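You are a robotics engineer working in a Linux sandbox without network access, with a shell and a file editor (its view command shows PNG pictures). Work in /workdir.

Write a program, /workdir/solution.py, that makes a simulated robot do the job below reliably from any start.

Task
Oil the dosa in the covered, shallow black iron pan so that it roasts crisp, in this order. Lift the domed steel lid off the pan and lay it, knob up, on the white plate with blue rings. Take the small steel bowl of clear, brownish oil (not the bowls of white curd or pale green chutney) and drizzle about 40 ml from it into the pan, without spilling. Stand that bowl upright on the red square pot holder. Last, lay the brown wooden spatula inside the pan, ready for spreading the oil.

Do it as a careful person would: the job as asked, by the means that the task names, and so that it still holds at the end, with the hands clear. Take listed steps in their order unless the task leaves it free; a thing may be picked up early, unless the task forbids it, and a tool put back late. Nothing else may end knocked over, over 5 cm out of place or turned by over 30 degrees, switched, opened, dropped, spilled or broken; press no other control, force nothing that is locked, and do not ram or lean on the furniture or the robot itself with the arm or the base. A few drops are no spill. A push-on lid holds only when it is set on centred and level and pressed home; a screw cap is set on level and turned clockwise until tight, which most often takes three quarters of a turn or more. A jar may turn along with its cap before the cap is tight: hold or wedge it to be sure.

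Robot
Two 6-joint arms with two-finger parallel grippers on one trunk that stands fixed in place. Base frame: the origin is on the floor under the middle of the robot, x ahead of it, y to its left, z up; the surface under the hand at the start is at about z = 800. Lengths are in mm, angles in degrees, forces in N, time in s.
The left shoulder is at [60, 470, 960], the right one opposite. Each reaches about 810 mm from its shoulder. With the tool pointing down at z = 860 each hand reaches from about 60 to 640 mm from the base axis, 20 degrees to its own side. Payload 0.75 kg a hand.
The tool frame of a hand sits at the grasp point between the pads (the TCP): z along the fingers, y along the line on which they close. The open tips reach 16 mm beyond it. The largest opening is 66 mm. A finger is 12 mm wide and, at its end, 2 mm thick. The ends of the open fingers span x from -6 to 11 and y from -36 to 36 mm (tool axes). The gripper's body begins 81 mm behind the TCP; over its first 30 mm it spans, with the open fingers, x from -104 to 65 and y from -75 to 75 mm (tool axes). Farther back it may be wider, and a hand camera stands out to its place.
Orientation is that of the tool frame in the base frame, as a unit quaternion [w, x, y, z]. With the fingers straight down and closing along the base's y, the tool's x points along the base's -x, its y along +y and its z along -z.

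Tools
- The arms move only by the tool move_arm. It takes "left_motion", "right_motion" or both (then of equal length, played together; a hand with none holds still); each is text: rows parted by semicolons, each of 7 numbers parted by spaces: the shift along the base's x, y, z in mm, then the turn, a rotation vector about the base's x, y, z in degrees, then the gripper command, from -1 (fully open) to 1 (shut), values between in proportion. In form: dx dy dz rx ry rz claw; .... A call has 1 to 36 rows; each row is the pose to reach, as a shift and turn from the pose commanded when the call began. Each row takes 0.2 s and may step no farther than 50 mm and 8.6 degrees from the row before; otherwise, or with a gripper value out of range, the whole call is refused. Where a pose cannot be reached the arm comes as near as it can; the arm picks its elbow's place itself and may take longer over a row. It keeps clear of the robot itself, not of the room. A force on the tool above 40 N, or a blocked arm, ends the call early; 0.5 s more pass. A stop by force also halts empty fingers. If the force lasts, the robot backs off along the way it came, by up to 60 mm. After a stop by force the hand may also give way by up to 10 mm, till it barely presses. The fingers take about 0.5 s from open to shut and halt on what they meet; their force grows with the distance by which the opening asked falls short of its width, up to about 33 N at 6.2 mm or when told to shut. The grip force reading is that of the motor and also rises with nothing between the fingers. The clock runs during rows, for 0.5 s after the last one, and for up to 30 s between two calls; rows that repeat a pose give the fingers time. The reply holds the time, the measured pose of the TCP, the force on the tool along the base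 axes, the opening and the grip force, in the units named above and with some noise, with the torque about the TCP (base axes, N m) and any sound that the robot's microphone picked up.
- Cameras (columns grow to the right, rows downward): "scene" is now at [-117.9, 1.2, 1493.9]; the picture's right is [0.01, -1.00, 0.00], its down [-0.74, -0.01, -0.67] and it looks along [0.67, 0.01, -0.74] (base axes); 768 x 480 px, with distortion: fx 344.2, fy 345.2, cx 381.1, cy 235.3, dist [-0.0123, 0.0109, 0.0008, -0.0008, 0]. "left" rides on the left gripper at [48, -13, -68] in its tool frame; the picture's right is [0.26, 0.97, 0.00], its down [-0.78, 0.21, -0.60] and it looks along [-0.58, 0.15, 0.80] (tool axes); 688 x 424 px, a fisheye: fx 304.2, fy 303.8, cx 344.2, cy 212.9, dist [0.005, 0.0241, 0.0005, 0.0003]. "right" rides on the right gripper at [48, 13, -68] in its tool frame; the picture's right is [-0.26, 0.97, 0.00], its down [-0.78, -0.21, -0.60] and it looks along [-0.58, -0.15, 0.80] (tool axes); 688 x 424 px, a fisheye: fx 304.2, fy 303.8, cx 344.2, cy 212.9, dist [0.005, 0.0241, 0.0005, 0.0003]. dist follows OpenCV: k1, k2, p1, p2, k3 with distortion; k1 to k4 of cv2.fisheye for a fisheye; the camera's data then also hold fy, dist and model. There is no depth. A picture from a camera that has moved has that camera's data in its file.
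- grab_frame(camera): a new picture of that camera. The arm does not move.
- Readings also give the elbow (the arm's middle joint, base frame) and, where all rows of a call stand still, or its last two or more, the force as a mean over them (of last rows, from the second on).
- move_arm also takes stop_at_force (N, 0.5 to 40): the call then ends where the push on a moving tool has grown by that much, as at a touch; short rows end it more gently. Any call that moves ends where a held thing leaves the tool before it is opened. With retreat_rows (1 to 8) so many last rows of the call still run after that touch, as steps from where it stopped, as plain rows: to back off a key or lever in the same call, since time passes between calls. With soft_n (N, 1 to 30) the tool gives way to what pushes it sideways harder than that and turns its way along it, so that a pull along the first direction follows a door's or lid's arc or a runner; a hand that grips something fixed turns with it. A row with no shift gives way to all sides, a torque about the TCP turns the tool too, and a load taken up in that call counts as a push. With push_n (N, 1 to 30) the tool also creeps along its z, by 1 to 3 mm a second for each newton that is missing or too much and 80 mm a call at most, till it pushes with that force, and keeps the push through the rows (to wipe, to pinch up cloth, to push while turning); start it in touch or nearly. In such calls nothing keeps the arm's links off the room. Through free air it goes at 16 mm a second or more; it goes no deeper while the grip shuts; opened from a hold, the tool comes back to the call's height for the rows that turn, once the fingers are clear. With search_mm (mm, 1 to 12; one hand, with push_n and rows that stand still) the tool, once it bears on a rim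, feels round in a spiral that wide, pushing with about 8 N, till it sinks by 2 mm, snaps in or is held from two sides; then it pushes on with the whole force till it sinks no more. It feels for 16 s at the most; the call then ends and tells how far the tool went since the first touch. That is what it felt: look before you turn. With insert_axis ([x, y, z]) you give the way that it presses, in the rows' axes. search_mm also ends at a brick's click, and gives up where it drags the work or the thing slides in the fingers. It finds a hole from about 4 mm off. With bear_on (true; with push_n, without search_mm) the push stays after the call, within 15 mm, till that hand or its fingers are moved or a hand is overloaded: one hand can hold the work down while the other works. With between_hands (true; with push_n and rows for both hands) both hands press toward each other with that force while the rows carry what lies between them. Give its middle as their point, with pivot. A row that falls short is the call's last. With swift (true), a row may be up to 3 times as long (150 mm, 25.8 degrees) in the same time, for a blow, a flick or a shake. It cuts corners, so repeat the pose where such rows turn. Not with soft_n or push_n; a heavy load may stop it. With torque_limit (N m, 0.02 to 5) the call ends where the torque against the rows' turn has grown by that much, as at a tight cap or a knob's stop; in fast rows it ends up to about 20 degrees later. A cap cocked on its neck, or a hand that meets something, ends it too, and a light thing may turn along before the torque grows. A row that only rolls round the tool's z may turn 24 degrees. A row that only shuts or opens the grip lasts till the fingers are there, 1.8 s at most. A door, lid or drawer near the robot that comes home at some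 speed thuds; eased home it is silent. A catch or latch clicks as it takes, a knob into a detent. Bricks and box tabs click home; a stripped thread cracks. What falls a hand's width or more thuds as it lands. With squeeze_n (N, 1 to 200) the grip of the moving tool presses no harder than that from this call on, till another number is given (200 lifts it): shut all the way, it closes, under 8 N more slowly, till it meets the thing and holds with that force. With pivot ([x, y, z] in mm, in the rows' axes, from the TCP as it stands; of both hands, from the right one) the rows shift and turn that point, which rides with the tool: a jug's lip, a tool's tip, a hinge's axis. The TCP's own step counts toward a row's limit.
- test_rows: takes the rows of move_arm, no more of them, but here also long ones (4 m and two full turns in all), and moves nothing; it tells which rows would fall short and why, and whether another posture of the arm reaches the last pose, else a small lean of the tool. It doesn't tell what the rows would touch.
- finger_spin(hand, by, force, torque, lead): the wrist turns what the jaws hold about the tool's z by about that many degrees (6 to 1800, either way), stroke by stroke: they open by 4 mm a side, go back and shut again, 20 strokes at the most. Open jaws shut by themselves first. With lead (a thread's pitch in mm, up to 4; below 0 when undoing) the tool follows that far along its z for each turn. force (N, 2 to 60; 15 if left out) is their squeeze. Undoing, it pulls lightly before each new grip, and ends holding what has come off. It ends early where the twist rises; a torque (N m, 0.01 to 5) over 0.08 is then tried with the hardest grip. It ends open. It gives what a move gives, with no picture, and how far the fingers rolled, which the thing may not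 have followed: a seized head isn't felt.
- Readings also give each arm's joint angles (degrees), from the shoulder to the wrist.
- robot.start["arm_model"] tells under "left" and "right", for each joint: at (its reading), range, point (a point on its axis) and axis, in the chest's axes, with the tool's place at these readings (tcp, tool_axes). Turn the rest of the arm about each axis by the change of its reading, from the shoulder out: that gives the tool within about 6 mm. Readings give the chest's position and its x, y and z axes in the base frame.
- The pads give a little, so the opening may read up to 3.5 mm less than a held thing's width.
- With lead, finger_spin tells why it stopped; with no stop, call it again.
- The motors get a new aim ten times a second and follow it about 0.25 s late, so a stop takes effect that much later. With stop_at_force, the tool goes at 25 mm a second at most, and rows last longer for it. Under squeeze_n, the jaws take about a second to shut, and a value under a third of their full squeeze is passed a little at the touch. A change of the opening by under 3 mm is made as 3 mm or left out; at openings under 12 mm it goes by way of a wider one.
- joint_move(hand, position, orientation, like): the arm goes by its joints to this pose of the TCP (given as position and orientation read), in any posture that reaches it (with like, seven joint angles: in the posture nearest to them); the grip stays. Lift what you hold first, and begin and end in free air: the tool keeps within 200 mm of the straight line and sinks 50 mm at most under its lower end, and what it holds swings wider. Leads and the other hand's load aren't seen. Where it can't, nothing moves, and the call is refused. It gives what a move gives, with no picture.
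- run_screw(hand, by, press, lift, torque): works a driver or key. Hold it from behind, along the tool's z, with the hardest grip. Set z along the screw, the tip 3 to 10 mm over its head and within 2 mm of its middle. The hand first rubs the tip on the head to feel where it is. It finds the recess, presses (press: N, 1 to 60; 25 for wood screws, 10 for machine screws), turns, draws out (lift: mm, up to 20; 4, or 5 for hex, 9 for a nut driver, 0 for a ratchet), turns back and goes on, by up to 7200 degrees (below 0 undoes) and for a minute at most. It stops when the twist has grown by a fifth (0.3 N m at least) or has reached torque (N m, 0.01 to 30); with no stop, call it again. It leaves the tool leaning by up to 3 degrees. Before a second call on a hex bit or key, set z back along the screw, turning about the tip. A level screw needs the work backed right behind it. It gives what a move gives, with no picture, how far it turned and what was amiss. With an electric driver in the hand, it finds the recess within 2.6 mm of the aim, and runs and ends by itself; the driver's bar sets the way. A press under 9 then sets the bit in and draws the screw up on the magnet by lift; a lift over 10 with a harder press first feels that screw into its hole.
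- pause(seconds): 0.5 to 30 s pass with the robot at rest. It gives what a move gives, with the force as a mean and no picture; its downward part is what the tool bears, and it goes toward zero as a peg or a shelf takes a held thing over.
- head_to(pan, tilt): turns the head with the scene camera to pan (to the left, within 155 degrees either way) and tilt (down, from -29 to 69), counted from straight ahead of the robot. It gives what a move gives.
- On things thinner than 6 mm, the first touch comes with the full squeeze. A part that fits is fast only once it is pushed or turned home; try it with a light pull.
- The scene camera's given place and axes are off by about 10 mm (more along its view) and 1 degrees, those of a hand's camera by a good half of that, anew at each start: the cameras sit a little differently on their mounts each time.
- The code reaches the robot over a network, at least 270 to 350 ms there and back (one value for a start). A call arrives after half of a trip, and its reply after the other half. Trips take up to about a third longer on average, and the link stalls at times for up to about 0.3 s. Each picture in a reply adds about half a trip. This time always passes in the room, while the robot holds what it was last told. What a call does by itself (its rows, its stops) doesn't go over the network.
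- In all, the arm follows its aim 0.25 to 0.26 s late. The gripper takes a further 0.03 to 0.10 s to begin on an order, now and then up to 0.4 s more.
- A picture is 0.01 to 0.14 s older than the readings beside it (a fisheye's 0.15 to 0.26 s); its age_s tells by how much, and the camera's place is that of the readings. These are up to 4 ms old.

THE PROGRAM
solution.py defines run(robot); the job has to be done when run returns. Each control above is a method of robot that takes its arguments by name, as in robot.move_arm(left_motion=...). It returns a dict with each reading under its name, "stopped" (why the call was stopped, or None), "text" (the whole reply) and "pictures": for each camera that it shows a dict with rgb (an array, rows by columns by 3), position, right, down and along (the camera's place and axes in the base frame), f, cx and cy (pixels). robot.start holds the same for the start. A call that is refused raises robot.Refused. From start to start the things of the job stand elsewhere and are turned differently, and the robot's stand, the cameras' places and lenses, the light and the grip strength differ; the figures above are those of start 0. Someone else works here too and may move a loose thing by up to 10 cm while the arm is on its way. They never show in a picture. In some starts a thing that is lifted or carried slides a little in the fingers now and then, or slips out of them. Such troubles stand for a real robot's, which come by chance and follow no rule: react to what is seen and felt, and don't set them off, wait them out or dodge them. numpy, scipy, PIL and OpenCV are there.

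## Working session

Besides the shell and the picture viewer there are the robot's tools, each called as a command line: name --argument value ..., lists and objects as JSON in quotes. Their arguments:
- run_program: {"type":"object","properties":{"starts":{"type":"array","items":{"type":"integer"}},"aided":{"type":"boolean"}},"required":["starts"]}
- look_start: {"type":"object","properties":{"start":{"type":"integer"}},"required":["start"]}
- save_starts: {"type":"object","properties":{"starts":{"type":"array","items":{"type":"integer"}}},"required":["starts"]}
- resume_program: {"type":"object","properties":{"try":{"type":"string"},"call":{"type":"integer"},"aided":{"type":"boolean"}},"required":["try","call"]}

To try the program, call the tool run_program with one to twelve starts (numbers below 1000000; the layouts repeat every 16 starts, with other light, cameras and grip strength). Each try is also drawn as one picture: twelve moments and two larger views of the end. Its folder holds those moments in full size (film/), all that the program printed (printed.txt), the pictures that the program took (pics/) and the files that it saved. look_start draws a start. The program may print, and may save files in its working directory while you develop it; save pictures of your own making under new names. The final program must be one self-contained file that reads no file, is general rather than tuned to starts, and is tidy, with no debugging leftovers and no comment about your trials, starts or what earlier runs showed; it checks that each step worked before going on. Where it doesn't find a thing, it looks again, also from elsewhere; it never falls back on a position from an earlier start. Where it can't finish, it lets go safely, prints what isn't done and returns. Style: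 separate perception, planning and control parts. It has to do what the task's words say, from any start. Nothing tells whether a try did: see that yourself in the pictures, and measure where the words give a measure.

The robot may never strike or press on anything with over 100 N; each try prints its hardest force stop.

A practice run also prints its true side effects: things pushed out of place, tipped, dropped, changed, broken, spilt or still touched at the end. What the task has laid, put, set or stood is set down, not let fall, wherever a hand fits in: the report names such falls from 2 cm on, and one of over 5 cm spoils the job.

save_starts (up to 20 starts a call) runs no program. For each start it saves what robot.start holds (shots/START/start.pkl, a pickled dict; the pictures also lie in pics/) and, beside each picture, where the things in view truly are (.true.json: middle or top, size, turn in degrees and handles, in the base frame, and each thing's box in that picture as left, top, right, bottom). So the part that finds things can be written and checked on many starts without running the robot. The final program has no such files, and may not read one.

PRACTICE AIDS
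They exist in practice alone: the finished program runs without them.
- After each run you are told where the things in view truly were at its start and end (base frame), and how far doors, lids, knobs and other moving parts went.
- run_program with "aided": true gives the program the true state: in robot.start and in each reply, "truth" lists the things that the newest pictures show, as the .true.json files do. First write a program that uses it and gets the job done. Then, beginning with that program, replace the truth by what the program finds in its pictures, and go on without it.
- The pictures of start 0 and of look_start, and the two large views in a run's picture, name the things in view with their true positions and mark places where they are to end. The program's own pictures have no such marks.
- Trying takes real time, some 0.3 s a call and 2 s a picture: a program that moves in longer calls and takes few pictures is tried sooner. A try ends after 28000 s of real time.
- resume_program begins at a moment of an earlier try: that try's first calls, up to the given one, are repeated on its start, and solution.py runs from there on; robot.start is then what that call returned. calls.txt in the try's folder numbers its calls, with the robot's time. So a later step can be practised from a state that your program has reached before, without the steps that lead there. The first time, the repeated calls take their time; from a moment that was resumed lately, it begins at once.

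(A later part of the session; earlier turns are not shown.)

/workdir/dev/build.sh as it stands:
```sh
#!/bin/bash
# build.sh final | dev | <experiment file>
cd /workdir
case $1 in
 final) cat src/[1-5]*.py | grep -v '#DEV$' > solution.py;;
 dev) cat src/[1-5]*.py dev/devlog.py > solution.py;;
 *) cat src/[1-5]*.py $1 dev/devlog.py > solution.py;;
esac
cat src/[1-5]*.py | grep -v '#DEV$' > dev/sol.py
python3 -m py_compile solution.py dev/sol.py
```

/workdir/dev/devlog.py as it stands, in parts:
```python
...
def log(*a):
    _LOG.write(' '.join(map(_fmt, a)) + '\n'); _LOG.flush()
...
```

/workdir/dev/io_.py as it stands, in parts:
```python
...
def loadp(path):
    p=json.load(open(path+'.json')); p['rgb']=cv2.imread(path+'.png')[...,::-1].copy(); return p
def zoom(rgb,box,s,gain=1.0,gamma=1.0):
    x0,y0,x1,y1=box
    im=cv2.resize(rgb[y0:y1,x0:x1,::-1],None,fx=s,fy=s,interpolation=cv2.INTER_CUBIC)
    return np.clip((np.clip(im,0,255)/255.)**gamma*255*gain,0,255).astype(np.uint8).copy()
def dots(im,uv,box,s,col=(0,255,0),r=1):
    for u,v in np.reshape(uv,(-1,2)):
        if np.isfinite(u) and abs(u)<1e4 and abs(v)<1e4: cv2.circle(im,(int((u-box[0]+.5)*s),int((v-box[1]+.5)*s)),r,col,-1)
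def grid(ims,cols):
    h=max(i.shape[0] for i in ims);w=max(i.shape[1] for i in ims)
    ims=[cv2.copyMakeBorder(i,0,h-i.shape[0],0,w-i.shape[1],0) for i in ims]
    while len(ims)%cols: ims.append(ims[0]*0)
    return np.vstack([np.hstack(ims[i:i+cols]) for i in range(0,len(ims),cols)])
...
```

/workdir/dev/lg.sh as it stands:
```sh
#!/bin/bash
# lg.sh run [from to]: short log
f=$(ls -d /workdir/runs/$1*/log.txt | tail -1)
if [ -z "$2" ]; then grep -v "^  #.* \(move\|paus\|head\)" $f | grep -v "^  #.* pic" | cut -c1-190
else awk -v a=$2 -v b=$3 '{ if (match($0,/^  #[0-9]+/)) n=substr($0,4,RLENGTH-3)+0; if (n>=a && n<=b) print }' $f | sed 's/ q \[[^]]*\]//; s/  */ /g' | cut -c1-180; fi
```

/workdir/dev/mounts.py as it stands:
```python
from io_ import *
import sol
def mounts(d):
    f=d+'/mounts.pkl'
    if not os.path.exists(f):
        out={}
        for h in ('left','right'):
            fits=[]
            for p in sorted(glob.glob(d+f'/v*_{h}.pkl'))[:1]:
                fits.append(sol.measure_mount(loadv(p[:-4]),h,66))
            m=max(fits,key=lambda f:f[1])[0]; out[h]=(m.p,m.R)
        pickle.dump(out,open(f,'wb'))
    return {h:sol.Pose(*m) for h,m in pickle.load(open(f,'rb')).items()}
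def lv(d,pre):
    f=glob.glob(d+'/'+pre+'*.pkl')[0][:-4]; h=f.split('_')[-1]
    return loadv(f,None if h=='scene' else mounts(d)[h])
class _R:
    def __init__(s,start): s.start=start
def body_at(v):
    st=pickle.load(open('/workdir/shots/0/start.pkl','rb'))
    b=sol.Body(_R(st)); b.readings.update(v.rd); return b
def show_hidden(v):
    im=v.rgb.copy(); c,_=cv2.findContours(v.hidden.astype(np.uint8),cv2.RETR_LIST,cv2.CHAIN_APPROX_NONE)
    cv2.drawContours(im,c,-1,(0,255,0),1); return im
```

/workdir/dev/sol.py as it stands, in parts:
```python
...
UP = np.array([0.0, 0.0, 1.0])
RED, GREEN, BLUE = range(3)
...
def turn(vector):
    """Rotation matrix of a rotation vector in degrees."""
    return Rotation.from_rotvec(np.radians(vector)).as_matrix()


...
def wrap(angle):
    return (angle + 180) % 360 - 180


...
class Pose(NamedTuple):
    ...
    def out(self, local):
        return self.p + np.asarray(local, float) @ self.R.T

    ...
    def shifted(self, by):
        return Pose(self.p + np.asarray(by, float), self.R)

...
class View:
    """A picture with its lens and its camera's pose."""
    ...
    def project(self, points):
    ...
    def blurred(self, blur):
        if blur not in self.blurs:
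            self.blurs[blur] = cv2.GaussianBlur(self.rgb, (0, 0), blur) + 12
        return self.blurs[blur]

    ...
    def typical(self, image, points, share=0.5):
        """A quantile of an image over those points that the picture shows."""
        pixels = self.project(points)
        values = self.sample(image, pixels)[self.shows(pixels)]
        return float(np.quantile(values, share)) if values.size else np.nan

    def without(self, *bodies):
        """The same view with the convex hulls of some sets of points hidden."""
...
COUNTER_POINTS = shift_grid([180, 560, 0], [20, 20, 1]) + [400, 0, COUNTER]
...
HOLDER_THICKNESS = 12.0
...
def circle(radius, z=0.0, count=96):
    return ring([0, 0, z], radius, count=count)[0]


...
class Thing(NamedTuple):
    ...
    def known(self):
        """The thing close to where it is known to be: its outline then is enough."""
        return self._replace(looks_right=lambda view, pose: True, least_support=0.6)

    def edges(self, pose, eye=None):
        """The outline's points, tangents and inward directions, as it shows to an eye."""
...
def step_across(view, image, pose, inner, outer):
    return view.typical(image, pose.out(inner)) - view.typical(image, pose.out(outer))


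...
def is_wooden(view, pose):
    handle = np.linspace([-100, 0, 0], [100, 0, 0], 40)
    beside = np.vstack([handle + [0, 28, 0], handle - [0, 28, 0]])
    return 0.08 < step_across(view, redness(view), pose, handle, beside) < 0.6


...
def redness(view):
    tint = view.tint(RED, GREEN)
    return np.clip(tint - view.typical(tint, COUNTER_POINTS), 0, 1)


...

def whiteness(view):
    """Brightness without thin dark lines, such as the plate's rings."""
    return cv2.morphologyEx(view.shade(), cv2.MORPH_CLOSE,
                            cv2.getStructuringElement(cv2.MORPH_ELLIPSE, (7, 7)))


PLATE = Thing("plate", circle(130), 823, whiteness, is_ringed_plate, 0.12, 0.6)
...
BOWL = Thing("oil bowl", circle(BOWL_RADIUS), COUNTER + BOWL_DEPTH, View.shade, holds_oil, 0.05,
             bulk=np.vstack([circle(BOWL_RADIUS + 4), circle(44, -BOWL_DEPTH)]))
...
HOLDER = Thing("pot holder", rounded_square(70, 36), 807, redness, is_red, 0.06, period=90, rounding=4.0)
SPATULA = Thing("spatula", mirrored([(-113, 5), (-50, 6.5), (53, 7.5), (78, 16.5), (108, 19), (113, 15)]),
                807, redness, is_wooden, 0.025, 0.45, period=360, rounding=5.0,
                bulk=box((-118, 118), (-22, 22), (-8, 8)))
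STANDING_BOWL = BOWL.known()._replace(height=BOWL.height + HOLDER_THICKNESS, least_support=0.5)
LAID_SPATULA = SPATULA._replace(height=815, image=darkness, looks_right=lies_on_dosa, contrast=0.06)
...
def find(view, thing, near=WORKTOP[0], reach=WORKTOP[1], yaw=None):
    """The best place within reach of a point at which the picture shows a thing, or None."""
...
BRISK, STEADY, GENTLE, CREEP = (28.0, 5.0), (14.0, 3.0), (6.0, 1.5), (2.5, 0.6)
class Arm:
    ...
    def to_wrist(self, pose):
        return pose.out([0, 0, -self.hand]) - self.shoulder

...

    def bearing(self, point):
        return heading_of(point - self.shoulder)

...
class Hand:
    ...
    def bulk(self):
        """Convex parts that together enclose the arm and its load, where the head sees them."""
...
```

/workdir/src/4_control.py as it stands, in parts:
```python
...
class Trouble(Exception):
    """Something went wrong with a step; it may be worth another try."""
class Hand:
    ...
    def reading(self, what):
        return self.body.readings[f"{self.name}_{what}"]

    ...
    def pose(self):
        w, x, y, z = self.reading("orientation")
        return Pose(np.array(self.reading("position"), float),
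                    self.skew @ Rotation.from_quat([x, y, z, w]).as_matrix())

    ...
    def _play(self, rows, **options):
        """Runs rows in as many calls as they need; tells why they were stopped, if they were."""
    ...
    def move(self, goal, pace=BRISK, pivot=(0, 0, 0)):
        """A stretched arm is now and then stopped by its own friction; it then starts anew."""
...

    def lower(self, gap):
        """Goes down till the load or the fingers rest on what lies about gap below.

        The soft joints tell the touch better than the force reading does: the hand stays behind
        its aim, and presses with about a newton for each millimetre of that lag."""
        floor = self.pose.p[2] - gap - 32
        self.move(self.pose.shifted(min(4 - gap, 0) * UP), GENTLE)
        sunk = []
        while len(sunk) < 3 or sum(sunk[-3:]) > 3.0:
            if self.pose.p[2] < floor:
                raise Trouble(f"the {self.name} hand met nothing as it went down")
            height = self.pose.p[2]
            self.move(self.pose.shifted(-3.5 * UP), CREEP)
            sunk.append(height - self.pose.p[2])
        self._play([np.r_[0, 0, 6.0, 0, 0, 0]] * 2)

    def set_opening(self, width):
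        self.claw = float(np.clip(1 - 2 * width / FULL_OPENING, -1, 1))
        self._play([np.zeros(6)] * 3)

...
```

View /tmp/m.png

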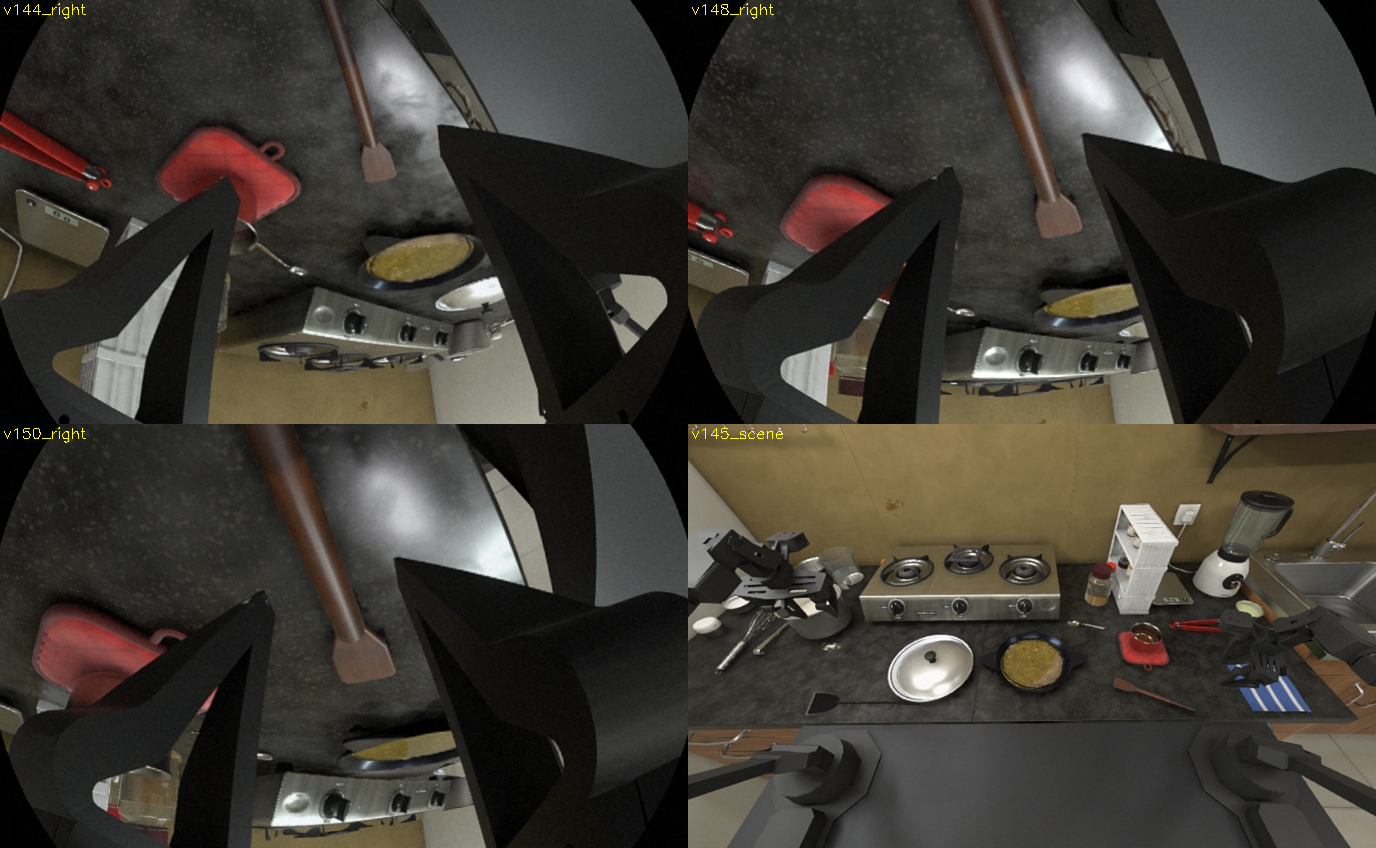

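```bash
cd /workdir && python3 - <<'E'
import re
p='src/4_control.py'; s=open(p).read()
a=s.index('    def lower(self, gap):'); b=s.index('    def set_opening')
s=s[:a]+'''    def lower(self, gap):
        """Goes down in small steps till the load or the fingers rest on what lies about gap below:
        the hand then stays behind its aim, and the force grows beyond the joints' friction."""
        floor, step = self.pose.p[2] - gap - 32, self.arm.give(self.pose)
        self.move(self.pose.shifted(min(5 - gap, -step) * UP), GENTLE)
        friction, sunk = self.reading("ft_force")[2], []
        while True:
            height = self.pose.p[2]
            self.move(self.pose.shifted(-step * UP), CREEP)
            sunk.append((height - self.pose.p[2]) / step)
            push = self.reading("ft_force")[2] - friction
            if push > 12 or (push > 4 and sunk[-1] < 0.5) or (len(sunk) > 2 and sum(sunk[-3:]) < 0.85):
                break
            if self.pose.p[2] < floor:
                raise Trouble(f"the {self.name} hand met nothing as it went down")
        self._play([np.r_[0, 0, 1.4 * step, 0, 0, 0]] * 2)

'''+s[b:]
open(p,'w').write(s)
p='src/3a_arm.py'; s=open(p).read()
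s=s.replace('''    def bearing(self, point):''','''    def give(self, pose):
        """How far the soft joints let the hand be pushed up by a few newtons."""
        return float(np.interp(np.linalg.norm(self.to_wrist(pose)[:2]), [200, 450], [1.3, 3.5]))

    def bearing(self, point):''')
open(p,'w').write(s)
E
cat > dev/t40.py <<'E'
from mounts import *
import sol
from sol import *
fs=[('runs/015_start18',n) for n in ('v147','v148','v175','v176')]+[('runs/015_start24',n) for n in ('v140','v160')]
ims=[]
for d,n in fs:
    v=lv(d,n); c=np.array(v.truth['steel oil bowl']['centre'],float); u=v.project(c).astype(int)
    bx=(u[0]-36,u[1]-36,u[0]+36,u[1]+36)
    def g(im):
        a=im[bx[1]:bx[3],bx[0]:bx[2]]; a=(a-a.min())/(a.max()-a.min())*255
        return cv2.cvtColor(cv2.resize(a.astype(np.uint8),None,fx=4,fy=4,interpolation=cv2.INTER_CUBIC),cv2.COLOR_GRAY2BGR)
    G=np.log(v.blurred(0.6)[...,1]); 
    th=cv2.morphologyEx(G,cv2.MORPH_TOPHAT,np.ones((5,5)))
    ims+=[zoom(v.rgb.astype(np.uint8),bx,4),g(G),g(th),g(-redness(v))]
cv2.imwrite('/tmp/m.png',grid(ims[:8]+ims[16:20],4))
E
cd dev && python3 -c "
import os; os.chdir('/workdir'); import sys; sys.path.insert(0,'dev'); exec(open('dev/t40.py').read())"
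```

```text
(no output)
```

View /tmp/m.png

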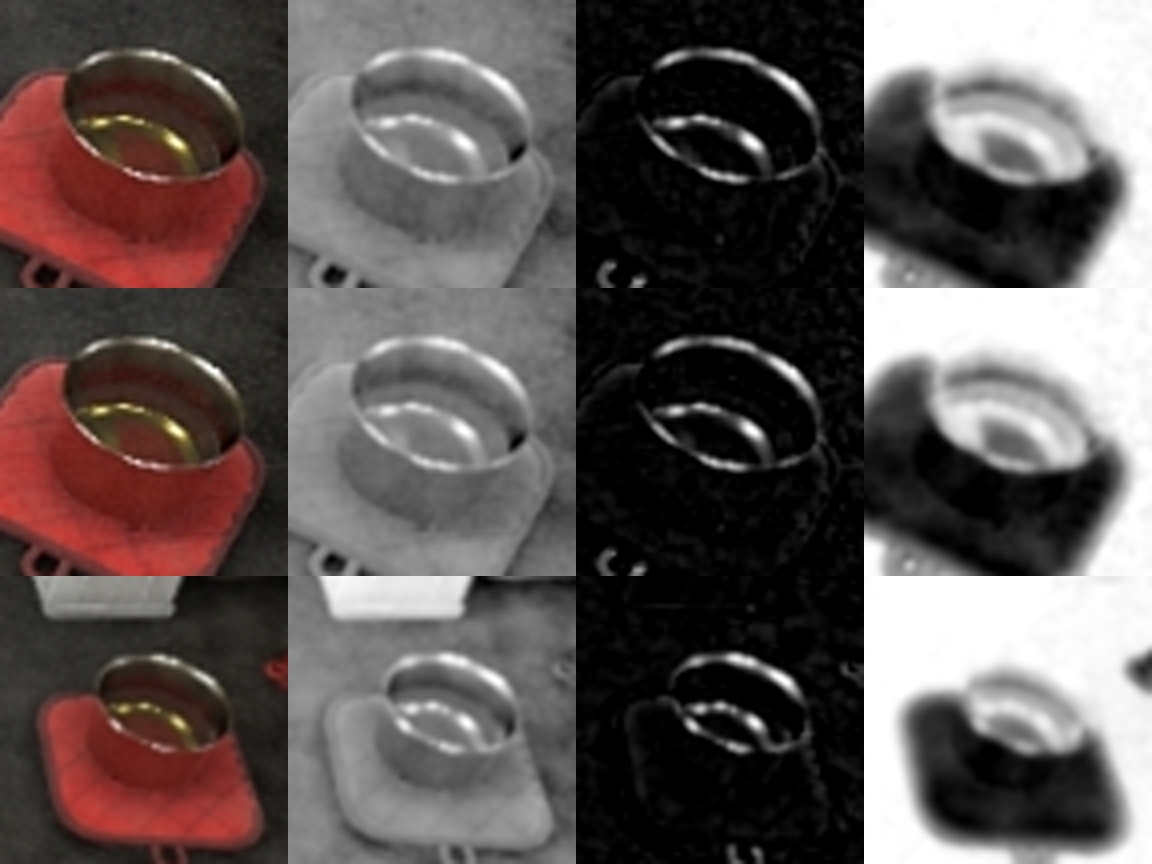

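```bash
cd /workdir && cat > dev/t41.py <<'E'
from mounts import *
import sol
from sol import *
fs=[('runs/015_start18',n) for n in ('v147','v148','v175','v176')]+[('runs/015_start24',n) for n in ('v140','v160')]+[('runs/014_start24',os.path.basename(sorted(glob.glob('runs/014_start24/v*scene.pkl'))[-1])[:4])]
def green(view): return np.log(view.blurred(0.7)[...,GREEN])
def green2(view): return cv2.morphologyEx(np.log(view.blurred(0.6)[...,GREEN]), cv2.MORPH_TOPHAT, np.ones((5,5)))
for d,n in fs:
    v=lv(d,n); 
    if 'steel oil bowl' not in v.truth: continue
    c=np.array(v.truth['steel oil bowl']['centre'],float); h=np.array(v.truth['pot holder']['centre'],float)
    print(d,n,'true bowl',c,'holder',h, v.truth['pot holder']['yaw'], 'f',v.focal)
    for im in (green,green2):
        for r in (47.5,49):
            T=STANDING_BOWL._replace(image=im,outline=circle(r),least_support=0.1)
            f=find(v,T,h,(125,125))
            print('   ',im.__name__,r,None if f is None else (f.centre,round(f.support,2)))
    g=find(v.without(f.pose.out(T.bulk)),HOLDER.known(),h,(125,125)); print('    holder',g.centre,round(g.support,2),round(g.yaw))
E
python3 -c "
import sys; sys.path.insert(0,'dev'); exec(open('dev/t41.py').read())"
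```

```text
runs/015_start18 v147 true bowl [ 478. -314.  841.] holder [ 475. -301.  806.] 54.0 f [402.9 404.1]
    green 47.5 (array([ 421.7, -238.9,  873. ]), 0.43)
    green 49 (array([ 475.1, -306.2,  873. ]), 0.8)
    green2 47.5 (array([ 475.4, -306.2,  873. ]), 0.82)
    green2 49 (array([ 475.4, -306.2,  873. ]), 0.86)
    holder [ 488.5 -303.3  807. ] 0.93 55
runs/015_start18 v148 true bowl [ 478. -314.  841.] holder [ 475. -301.  806.] 54.0 f [402.9 404.1]
    green 47.5 (array([ 421.7, -238.7,  873. ]), 0.45)
    green 49 (array([ 475. , -306.5,  873. ]), 0.82)
    green2 47.5 (array([ 475.2, -306.4,  873. ]), 0.81)
    green2 49 (array([ 475.3, -306.3,  873. ]), 0.85)
    holder [ 488.9 -303.5  807. ] 0.93 55
runs/015_start18 v175 true bowl [ 492. -317.  841.] holder [ 476. -299.  806.] 54.0 f [402.9 404.1]
    green 47.5 (array([ 488.8, -309. ,  873. ]), 0.88)
    green 49 (array([ 488.8, -309. ,  873. ]), 0.88)
    green2 47.5 (array([ 489.1, -309. ,  873. ]), 0.91)
    green2 49 (array([ 489., -309.,  873.]), 0.91)
    holder [ 490.4 -301.6  807. ] 0.93 55
runs/015_start18 v176 true bowl [ 492. -317.  841.] holder [ 476. -299.  806.] 54.0 f [402.9 404.1]
    green 47.5 (array([ 488.9, -308.9,  873. ]), 0.88)
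    green 49 (array([ 488.9, -308.9,  873. ]), 0.89)
    green2 47.5 (array([ 489., -309.,  873.]), 0.91)
    green2 49 (array([ 489., -309.,  873.]), 0.91)
    holder [ 490.5 -301.6  807. ] 0.95 56
runs/015_start24 v140 true bowl [ 466. -370.  841.] holder [ 446. -373.  806.] 85.0 f [300.1 301. ]
    green 47.5 (array([ 459.5, -369.9,  873. ]), 0.87)
    green 49 (array([ 459.4, -369.9,  873. ]), 0.9)
    green2 47.5 (array([ 459.7, -369.9,  873. ]), 0.9)
    green2 49 (array([ 459.5, -370. ,  873. ]), 0.92)
    holder [ 453.  -377.5  807. ] 0.85 81
runs/015_start24 v160 true bowl [ 466. -370.  841.] holder [ 446. -373.  806.] 85.0 f [300.1 301. ]
    green 47.5 (array([ 459.5, -369.9,  873. ]), 0.88)
    green 49 (array([ 459.5, -369.9,  873. ]), 0.9)
    green2 47.5 (array([ 459.7, -369.9,  873. ]), 0.9)
    green2 49 (array([ 459.6, -370. ,  873. ]), 0.92)
    holder [ 457.  -378.1  807. ] 0.89 80
runs/014_start24 v217 true bowl [377.  31. 837.] holder [ 444. -374.  806.] 85.0 f [300.1 301. ]
    green 47.5 (array([ 532. , -483.1,  873. ]), 0.5)
    green 49 (array([ 532.3, -483. ,  873. ]), 0.5)
    green2 47.5 (array([ 461.5, -490.6,  873. ]), 0.4)
    green2 49 (array([ 414.3, -360.2,  873. ]), 0.4)
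    holder [ 453.2 -380.6  807. ] 0.85 83
```

```bash
cd /workdir && ls runs; ls runs/*start23* runs/*start26* | head -40; for d in runs/*start23 runs/*start26; do echo $d; cat $d/*.txt | grep -i "moved\|someone\|side eff\|pushed" | head -5; done
```

```text
002_start3
003_start3
004_start0
004_start3
005_start3
005_start8
006_start3
007_start3
008_start16
008_start17
008_start18
008_start21
008_start23
008_start24
008_start26
008_start30
009_start16
009_start18
009_start23
010_start16
010_start21
010_start24
011_start16
011_start18
011_start19
011_start24
012_start18
013_start19
014_start24
015_start18
015_start24
runs/008_start23:
calls.txt
film
film.png
log.txt
mounts.pkl
pics
printed.txt
solution.py
v004_left.pkl
v004_left.png
v007_right.pkl
v007_right.png
v008_scene.pkl
v008_scene.png
v011_right.pkl
v011_right.png
v013_right.pkl
v013_right.png
v016_right.pkl
v016_right.png
v018_right.pkl
v018_right.png
v021_left.pkl
v021_left.png
v023_left.pkl
v023_left.png

runs/008_start26:
calls.txt
film
film.png
log.txt
mounts.pkl
pics
printed.txt
solution.py
v004_left.pkl
v004_left.png
v007_right.pkl
runs/008_start23
runs/009_start23
runs/008_start26
```

```bash
cd /workdir && grep -n "pic scene" runs/015_start18/log.txt | cut -c1-80 | head -30; dev/lg.sh 015_start18 | head -50
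```

```text
12:  #10 pic scene ('steel oil', [738.0, -166.0, 831.0], 0) ('wooden sp', [298.0
14:  #11 pic scene ('steel oil', [738.0, -166.0, 831.0], 0) ('wooden sp', [298.0
23:  #17 pic scene ('steel oil', [738.0, -166.0, 831.0], 0) ('wooden sp', [298.0
39:  #32 pic scene ('steel oil', [738.0, -166.0, 831.0], 0) ('wooden sp', [298.0
51:  #43 pic scene ('steel oil', [738.0, -166.0, 831.0], 0) ('wooden sp', [298.0
54:  #44 pic scene ('steel oil', [738.0, -166.0, 831.0], 0) ('wooden sp', [298.0
56:  #45 pic scene ('steel oil', [738.0, -166.0, 831.0], 0) ('wooden sp', [298.0
58:  #46 pic scene ('steel oil', [738.0, -166.0, 831.0], 0) ('wooden sp', [298.0
103:  #86 pic scene ('steel oil', [431.0, 26.0, 864.0], 8) ('wooden sp', [298.0,
113:  #93 pic scene ('steel oil', [432.0, 22.0, 865.0], 2) ('wooden sp', [298.0,
125:  #102 pic scene ('steel oil', [431.0, 21.0, 864.0], 2) ('wooden sp', [298.0
137:  #111 pic scene ('steel oil', [431.0, 20.0, 864.0], 2) ('wooden sp', [298.0
150:  #121 pic scene ('steel oil', [431.0, 22.0, 866.0], 2) ('wooden sp', [298.0
167:  #137 pic scene ('steel oil', [473.0, -317.0, 867.0], 2) ('wooden sp', [298
178:  #147 pic scene ('steel oil', [478.0, -314.0, 841.0], 1) ('wooden sp', [298
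179:  #148 pic scene ('steel oil', [478.0, -314.0, 841.0], 1) ('wooden sp', [298
201:  #165 pic scene ('steel oil', [485.0, -319.0, 865.0], 4) ('wooden sp', [298
212:  #175 pic scene ('steel oil', [492.0, -317.0, 841.0], 1) ('wooden sp', [298
213:  #176 pic scene ('steel oil', [492.0, -317.0, 841.0], 1) ('wooden sp', [298
236:  #194 pic scene ('steel oil', [481.0, -321.0, 867.0], 4) ('wooden sp', [298
240:  #197 pic scene ('steel oil', [473.0, -310.0, 867.0], 3) ('wooden sp', [298
252:  #208 pic scene ('steel oil', [477.0, -306.0, 841.0], 1) ('wooden sp', [298
256:  #209 pic scene ('steel oil', [477.0, -306.0, 841.0], 1) ('wooden sp', [298
279:  #227 pic scene ('steel oil', [474.0, -307.0, 865.0], 8) ('wooden sp', [298
283:  #230 pic scene ('steel oil', [465.0, -294.0, 864.0], 12) ('wooden sp', [29
293:  #239 pic scene ('steel oil', [467.0, -290.0, 841.0], 1) ('wooden sp', [298
297:  #240 pic scene ('steel oil', [467.0, -290.0, 841.0], 1) ('wooden sp', [298
320:  #258 pic scene ('steel oil', [474.0, -309.0, 866.0], 7) ('wooden sp', [298
330:  #267 pic scene ('steel oil', [477.0, -307.0, 841.0], 1) ('wooden sp', [298
mount left [-2.1  3.7 -5.6] 1.0
mount right [-9.3 -7.8 10.3] 1.0
located plate <[492.1 416.4 823. ] tilt [ 0.  -0.3] sup 1.00 yaw 0>
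located lid <[445.8  10.  824. ] tilt [ 0.  -0.1] sup 0.97 yaw 0>
sighted lid <[449.7   1.3 822.6] tilt [0.6 0.1] sup 0.95 yaw 0>
homing lid's knob <[451.2   0.2 879.5] tilt [ 0.6 -0.5] sup 0.87 yaw 0>
followed lid <[446.1   9.9 824. ] tilt [-0.  -0.1] sup 0.96 yaw 0>
followed plate <[491.6 415.9 823. ] tilt [ 0.  -0.1] sup 1.00 yaw 0>
followed plate <[492.2 416.7 823. ] tilt [ 0.  -0.3] sup 1.00 yaw 0>
lies lid's knob <[490.6 420.3 880.5] tilt [-0. -0.] sup 0.86 yaw 0> 4.18
located pot holder <[ 477.4 -304.7  807. ] tilt [-0.2  0.1] sup 0.86 yaw 53>
located pan with the dosa <[447.9  10.1 806. ] tilt [-0.1 -0.2] sup 0.77 yaw 0>
located oil bowl <[ 737.5 -154.3  861. ] tilt [-0.2  0. ] sup 0.76 yaw 0>
sighted oil bowl <[ 729.1 -163.6  862.7] tilt [ 0.3 -1. ] sup 0.99 yaw 0>
homing oil bowl <[ 741.  -171.5  863.1] tilt [-0.7  0.1] sup 0.96 yaw 0>
homing oil bowl <[ 741.2 -172.2  863.6] tilt [-0.8  0.2] sup 1.00 yaw 0>
homing oil bowl <[ 741.6 -171.7  862.3] tilt [0.2 0. ] sup 0.83 yaw 0>
followed pan with the dosa <[446.3  11.3 806. ] tilt [-0.  -0.1] sup 0.79 yaw 0>
gauge <[431.2  25.2 894.7] tilt [ 0.1 -8. ] sup 0.82 yaw 0> off [-7.6  6.9 -2.3] read [ 0.1 -0.3] depth 21.66 [-0.9 -0.1] 1.0
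gauge <[432.1  25.4 896.7] tilt [-1.3 -0.7] sup 0.78 yaw 0> off [-6.4  6.7 -0.6] read [ 0.2 -0. ] depth 20.94 [0. 0.] 1.0
followed pan with the dosa <[446.   10.9 806. ] tilt [-0.  -0.1] sup 0.73 yaw 0>
gauge <[430.9  25.1 896.9] tilt [-1.9 -0.7] sup 0.75 yaw 0> off [-6.8  6.7 -0.1] read [0.2 0.2] depth 22.56 [-0. -0.] 1.0
POUR asked 29.85 reached 29.93 poured 8.86 bias -1.46
followed pan with the dosa <[446.4  11.  806. ] tilt [-0.  -0.1] sup 0.75 yaw 0>
gauge <[431.2  24.2 896.2] tilt [-1.8 -0.8] sup 0.77 yaw 0> off [-6.8  7.1  0.1] read [-0.   0.2] depth 26.24 [0.3 0. ] 1.0
POUR asked 34.01 reached 33.89 poured 28.93 bias -1.64
followed pan with the dosa <[446.3  11.1 806. ] tilt [-0.  -0.1] sup 0.73 yaw 0>
gauge <[431.7  25.6 897.9] tilt [-2.  -0.9] sup 0.75 yaw 0> off [-6.6  6.9  0.1] read [-0.3  0.1] depth 27.98 [0. 0.] 1.0
POUR asked 35.85 reached 35.77 poured 38.37 bias -1.85
followed pot holder <[ 471.3 -305.1  807. ] tilt [0. 0.] sup 0.81 yaw 53>
followed pot holder <[ 485.1 -302.4  807. ] tilt [ 0. -0.] sup 0.98 yaw 56>
followed pot holder <[ 490.2 -304.3  807. ] tilt [-0.  0.] sup 0.85 yaw 55>
sighted oil bowl <[ 471.3 -312.   871.9] tilt [-0.1 -1.6] sup 0.74 yaw 0>
homing oil bowl <[ 482.4 -320.6  875.9] tilt [-0.7  0.1] sup 0.86 yaw 0>
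homing oil bowl <[ 482.3 -320.6  875.6] tilt [-0.6  0.1] sup 0.86 yaw 0>
homing oil bowl <[ 482.8 -320.2  875.1] tilt [-0.3 -0.1] sup 0.65 yaw 0>
followed pot holder <[ 486.3 -297.8  807. ] tilt [ 0. -0.] sup 0.93 yaw 56>
followed pot holder <[ 489.4 -300.6  807. ] tilt [ 0.1 -0. ] sup 0.76 yaw 55>
sighted oil bowl <[ 484.  -319.3  869.3] tilt [ 0.8 -0. ] sup 0.85 yaw 0>
homing oil bowl <[ 496.6 -323.5  875.7] tilt [-0.5  0. ] sup 0.84 yaw 0>
homing oil bowl <[ 496.5 -323.4  875.6] tilt [-0.5  0.1] sup 0.86 yaw 0>
homing oil bowl <[ 496.9 -323.5  875. ] tilt [-0.1 -0.2] sup 0.66 yaw 0>
followed pot holder <[ 481.8 -295.6  807. ] tilt [ 0. -0.] sup 0.84 yaw 53>
followed pot holder <[ 481.7 -295.   807. ] tilt [ 0. -0.] sup 0.91 yaw 53>
followed pot holder <[ 475.6 -292.3  807. ] tilt [-0.2  0. ] sup 0.65 yaw 54>
lies oil bowl <[ 419.7 -230.5  873. ] tilt [ 0. -0.] sup 0.52 yaw 0> 89.91
TROUBLE something has been moved
followed pot holder <[ 487.4 -298.6  807. ] tilt [-0.1  0. ] sup 0.83 yaw 52>
sighted oil bowl <[ 469.5 -308.6  869.2] tilt [ 0.4 -0.2] sup 0.77 yaw 0>
homing oil bowl <[ 481.2 -312.6  875.7] tilt [-0.5  0.2] sup 0.92 yaw 0>
```

```bash
cd /workdir && cat > dev/t42.py <<'E'
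from mounts import *
import sol
from sol import *
ims=[]
L=[('runs/015_start18','v044'),('runs/015_start18','v121'),('runs/015_start18','v137'),('runs/015_start18','v147'),('runs/015_start24','v129'),('runs/015_start24','v140')]
for d,n in L:
    v=lv(d,n); h=np.array(v.truth['pot holder']['centre'],float); u=v.project(h).astype(int); bx=(u[0]-55,u[1]-45,u[0]+55,u[1]+45)
    f=find(v,HOLDER.known(),h,(125,125))
    im=zoom(v.rgb.astype(np.uint8),bx,4)
    r=redness(v)[bx[1]:bx[3],bx[0]:bx[2]]; r=cv2.cvtColor(cv2.resize((r*255).astype(np.uint8),None,fx=4,fy=4,interpolation=cv2.INTER_CUBIC),cv2.COLOR_GRAY2BGR)
    if f:
        for i in (im,r): dots(i,v.project(HOLDER.edges(f.pose,v.pose.p)[0]),bx,4)
    ims+=[im,r]; print(n,h,f and f.centre,f and f.support)
cv2.imwrite('/tmp/m.png',grid(ims,4))
E
python3 -c "
import sys; sys.path.insert(0,'dev'); exec(open('dev/t42.py').read())"
```

```text
v044 [ 471. -303.  806.] [ 477.4 -304.7  807. ] 0.8626055717468262
v121 [ 471. -303.  806.] [ 477.1 -300.6  807. ] 0.6520038445790609
v137 [ 471. -303.  806.] None None
v147 [ 475. -301.  806.] [ 492.3 -306.3  807. ] 0.805025577545166
v129 [ 444. -374.  806.] None None
v140 [ 446. -373.  806.] [ 452.3 -376.4  807. ] 0.732723077138265
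```

View /tmp/m.png

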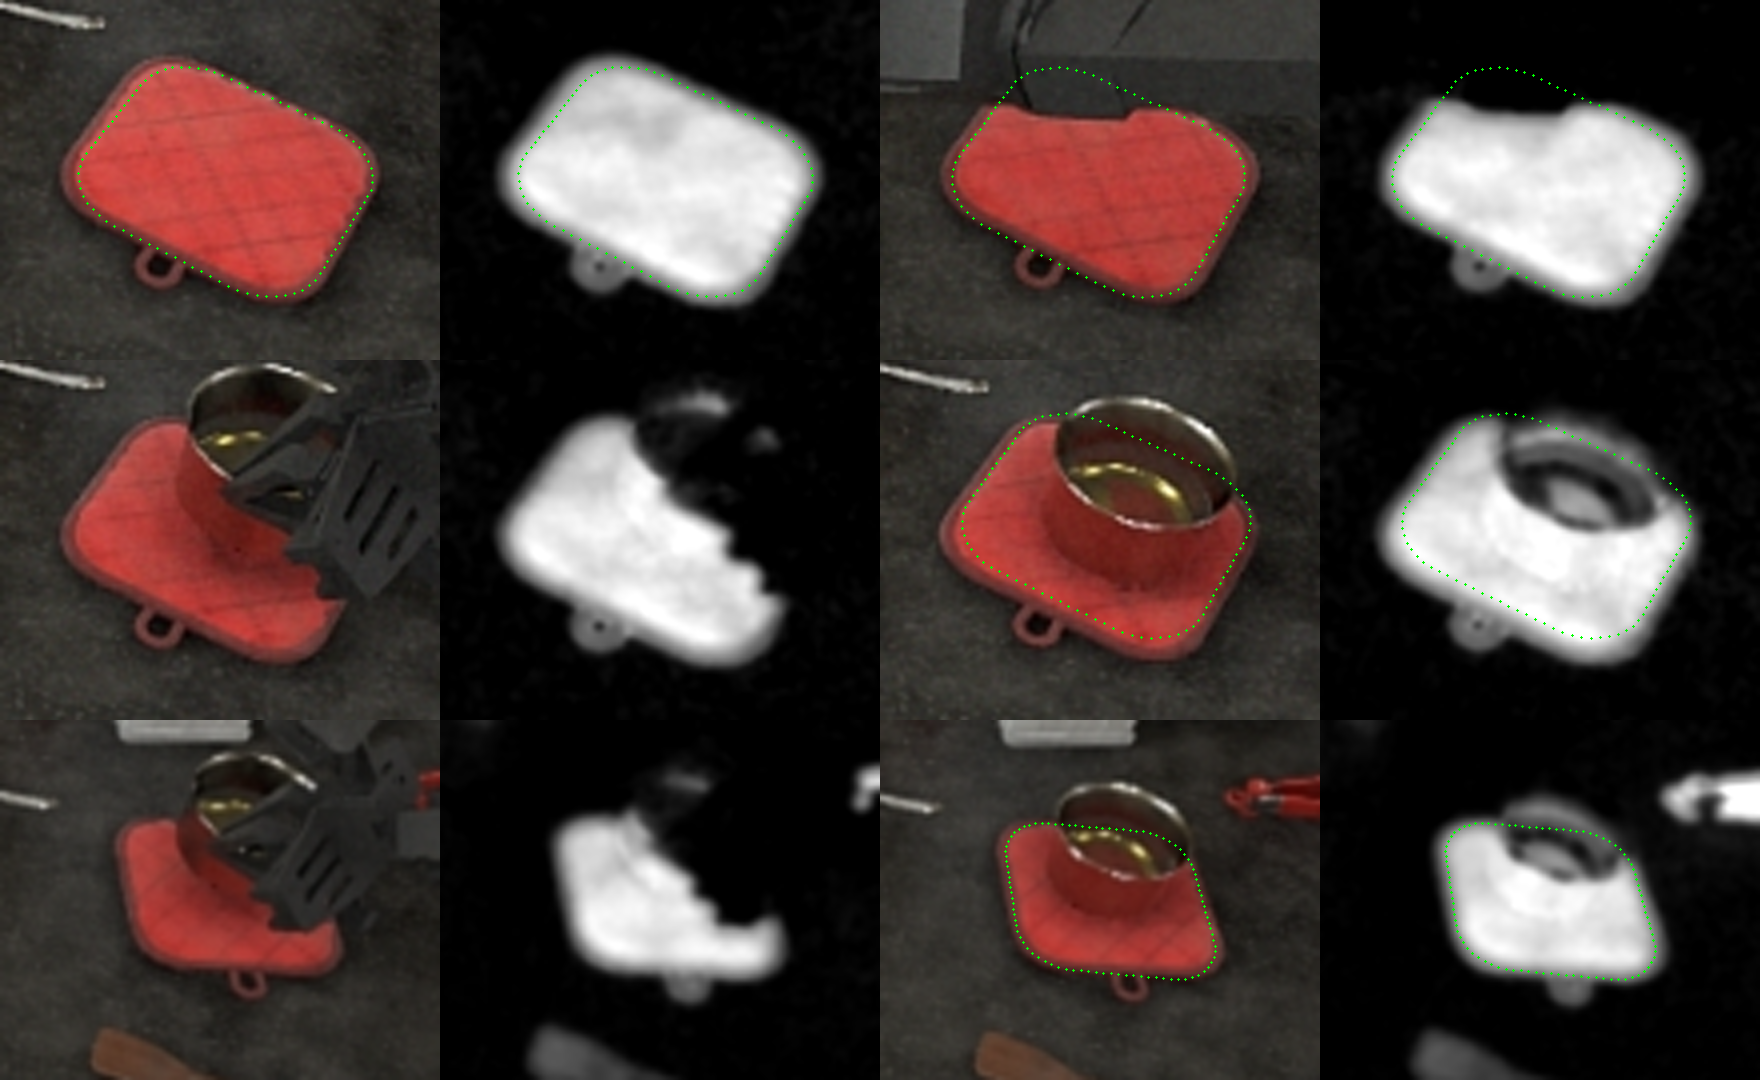

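```bash
cd /workdir && python3 - <<'E'
p='src/2b_things.py'; s=open(p).read()
s=s.replace('''    tint = view.tint(RED, GREEN)
    return np.clip(tint - view.typical(tint, COUNTER_POINTS), 0, 1)
''','''    """How much redder than the counter, up to the dull red of the pot holder's piping."""
    tint = view.tint(RED, GREEN)
    return np.clip(tint - view.typical(tint, COUNTER_POINTS), 0, 0.35)
''')
s=s.replace("return 0.08 < step_across(view, redness(view), pose, handle, beside) < 0.6","return 0.08 < step_across(view, view.tint(RED, GREEN), pose, handle, beside) < 0.6")
s=s.replace('''def whiteness(view):''','''def glints(view):
    """Thin bright lines, such as a steel rim, in the colour that the pot holder lacks."""
    return cv2.morphologyEx(np.log(view.blurred(0.6)[..., GREEN]), cv2.MORPH_TOPHAT, np.ones((5, 5)))


def whiteness(view):''')
s=s.replace("STANDING_BOWL = BOWL.known()._replace(height=BOWL.height + HOLDER_THICKNESS, least_support=0.5)","STANDING_BOWL = BOWL.known()._replace(outline=circle(48.5), height=BOWL.height + HOLDER_THICKNESS,\n                                      image=glints)")
open(p,'w').write(s)
E
dev/build.sh dev; ls shots/3/pics; cat > dev/t43.py <<'E'
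from mounts import *
import sol
from sol import *
import sys
rows=[]
for k in range(16):
    f=glob.glob(f'shots/{k}/pics/*scene.png')[0][:-4]
    v=View(loadp(f)); t=json.load(open(f+'.true.json')); t={o['name']:o for o in (t if isinstance(t,list) else t['things'])}
    b=body_at(type('x',(),{'rd':pickle.load(open(f'shots/{k}/start.pkl','rb'))}))
    v=v.without(*b.left.bulk(),*b.right.bulk())
    h=t['pot holder']; f=find(v,HOLDER); s=find(v,SPATULA); p=find(v,PLATE)
    e=lambda f,o: (f.centre[:2]-o['centre'][:2]) if f else np.array([np.nan]*2)
    d=e(f,h); y=h['yaw']
    print(k,'holder',d,f and round(f.support,2),'yaw',y,'local',(turn([0,0,-y])[:2,:2]@(d-e(s,t['wooden spatula']))),'| spat',e(s,t['wooden spatula']),s and round(s.support,2),s and round(wrap(s.yaw-t['wooden spatula']['yaw'])),'| plate',e(p,t['dinner plate']))
E
python3 -c "
import sys; sys.path.insert(0,'dev'); exec(open('dev/t43.py').read()); exec(open('dev/t42.py').read())"
```

```text
000_left.json
000_left.png
000_left.true.json
000_right.json
000_right.png
000_right.true.json
000_scene.json
000_scene.png
000_scene.true.json
0 holder [ 174.6 -271.1] 0.59 yaw 89.0 local [-264.3 -176.5] | spat [ 2.8 -3.8] 0.78 0 | plate [8.8 2.6]
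1 holder [nan nan] None yaw -96.0 local [nan nan] | spat [ 13.5 -27. ] 0.64 1 | plate [12.4  2. ]
2 holder [-1.  -8.8] 0.74 yaw 54.0 local [ -2.7 -12.1] | spat [-9.2  0.5] 0.69 0 | plate [ 2.4 -4.1]
3 holder [-22.1  24.2] 0.99 yaw -88.0 local [  5.  -14.6] | spat [-7.7 29.7] 0.87 0 | plate [-5.4 14.2]
4 holder [-11.8  -3.8] 0.95 yaw -139.0 local [-1.5 -9.8] | spat [ -6.4 -12.2] 0.7 0 | plate [ 1.4 -9.7]
5 holder [ 33.3 -13.7] 0.95 yaw 54.0 local [ -0.7 -12.5] | spat [23.6 -5.8] 0.84 0 | plate [20.8  3.8]
6 holder [-15.   -5.9] 0.96 yaw -87.0 local [-0.3 -7.8] | spat [-7.2 -5.7] 0.82 -2 | plate [11.5  5.3]
7 holder [ 5.4 -5.5] 0.86 yaw 6.0 local [  0.7 -12. ] | spat [3.4 6.3] 0.75 0 | plate [5.2 9.3]
8 holder [25.1 -9.1] 0.92 yaw 85.0 local [ -1.7 -14.5] | spat [10.7 -6.1] 0.61 -1 | plate [19.9  1.9]
9 holder [ -3.2 -14. ] 0.95 yaw -101.0 local [ -0.4 -12.7] | spat [  9.2 -16.8] 0.76 0 | plate [  9.2 -12.1]
10 holder [3.2 9.9] 0.95 yaw -157.0 local [ -1.6 -12.1] | spat [ 6.5 -1.9] 0.8 1 | plate [ 5.  -0.2]
11 holder [-15.4  -0.5] 0.94 yaw -117.0 local [-0.7 -8.1] | spat [-8.5 -4.8] 0.78 0 | plate [19.2 11.8]
12 holder [ 11.2 -10.3] 0.96 yaw -90.0 local [ -5.7 -11.1] | spat [ 22.3 -16. ] 0.77 1 | plate [ 8.5 -5.8]
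13 holder [-20.2  -4.4] 0.91 yaw -150.0 local [  0.9 -10.9] | spat [-14.  -13.4] 0.71 -1 | plate [ -1.5 -15.2]
14 holder [-10.2  -2.7] 0.82 yaw 163.0 local [  6.1 -14.4] | spat [ -8.6 -18.2] 0.67 1 | plate [-22.  -25.6]
15 holder [-17.8   5.5] 0.95 yaw 156.0 local [  4.8 -13. ] | spat [-18.7  -8.4] 0.91 0 | plate [-28.7 -15.7]
v044 [ 471. -303.  806.] [ 480.2 -302.2  807. ] 0.928620179494222
v121 [ 471. -303.  806.] None None
v137 [ 471. -303.  806.] None None
v147 [ 475. -301.  806.] None None
v129 [ 444. -374.  806.] None None
v140 [ 446. -373.  806.] None None
```

```bash
cd /workdir && cat > dev/t42.py <<'E'
from mounts import *
import sol
from sol import *
ims=[]
L=[('runs/015_start18','v044',0),('runs/015_start18','v121',0),('runs/015_start18','v137',1),('runs/015_start18','v147',2),('runs/015_start24','v129',1),('runs/015_start24','v140',2)]
for d,n,m in L:
    v=lv(d,n); h=np.array(v.truth['pot holder']['centre'],float); u=v.project(h).astype(int); bx=(u[0]-55,u[1]-45,u[0]+55,u[1]+45)
    b=body_at(v); v=v.without(*b.left.bulk(),*b.right.bulk())
    if m:
        c=np.array(v.truth['steel oil bowl']['centre'],float)+[0,0,31]
        s=find(v,STANDING_BOWL._replace(height=c[2],least_support=0.1),h,(100,100)); print('  bowl',c,s.centre,s.support)
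        v=v.without(s.pose.out(BOWL.bulk))
    f=find(v,HOLDER.known()._replace(least_support=0.1),h,(125,125))
    im=zoom(show_hidden(v).astype(np.uint8),bx,4)
    r=redness(v)[bx[1]:bx[3],bx[0]:bx[2]]; r=cv2.cvtColor(cv2.resize((r*700).astype(np.uint8),None,fx=4,fy=4,interpolation=cv2.INTER_CUBIC),cv2.COLOR_GRAY2BGR)
    if f:
        for i in (im,r): dots(i,v.project(HOLDER.edges(f.pose,v.pose.p)[0]),bx,4,(255,0,0))
    if m: dots(im,v.project(s.thing.edges(s.pose,v.pose.p)[0]),bx,4,(255,255,0))
    ims+=[im,r]; print(n,h,f and f.centre,f and f.support)
cv2.imwrite('/tmp/m.png',grid(ims,4))
E
python3 -c "
import sys; sys.path.insert(0,'dev'); exec(open('dev/t42.py').read())"
```

```text
v044 [ 471. -303.  806.] [ 480.2 -302.2  807. ] 0.928620179494222
v121 [ 471. -303.  806.] [ 469.7 -305.1  807. ] 0.6525008102943157
  bowl [ 473. -317.  898.] [ 470.9 -307.9  898. ] 0.7311640977859497
v137 [ 471. -303.  806.] [ 479.  -292.2  807. ] 0.6286739055926983
  bowl [ 478. -314.  872.] [ 476.3 -306.6  872. ] 0.8522005875905355
v147 [ 475. -301.  806.] [ 473.5 -302.6  807. ] 0.5465863015916612
  bowl [ 461. -372.  902.] [ 392.5 -315.   902. ] 0.31726372241973877
v129 [ 444. -374.  806.] [ 449.  -361.7  807. ] 0.44328388571739197
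  bowl [ 466. -370.  872.] [ 460.5 -370.5  872. ] 0.9200444221496582
v140 [ 446. -373.  806.] [ 449.4 -372.1  807. ] 0.5833333333333334
```

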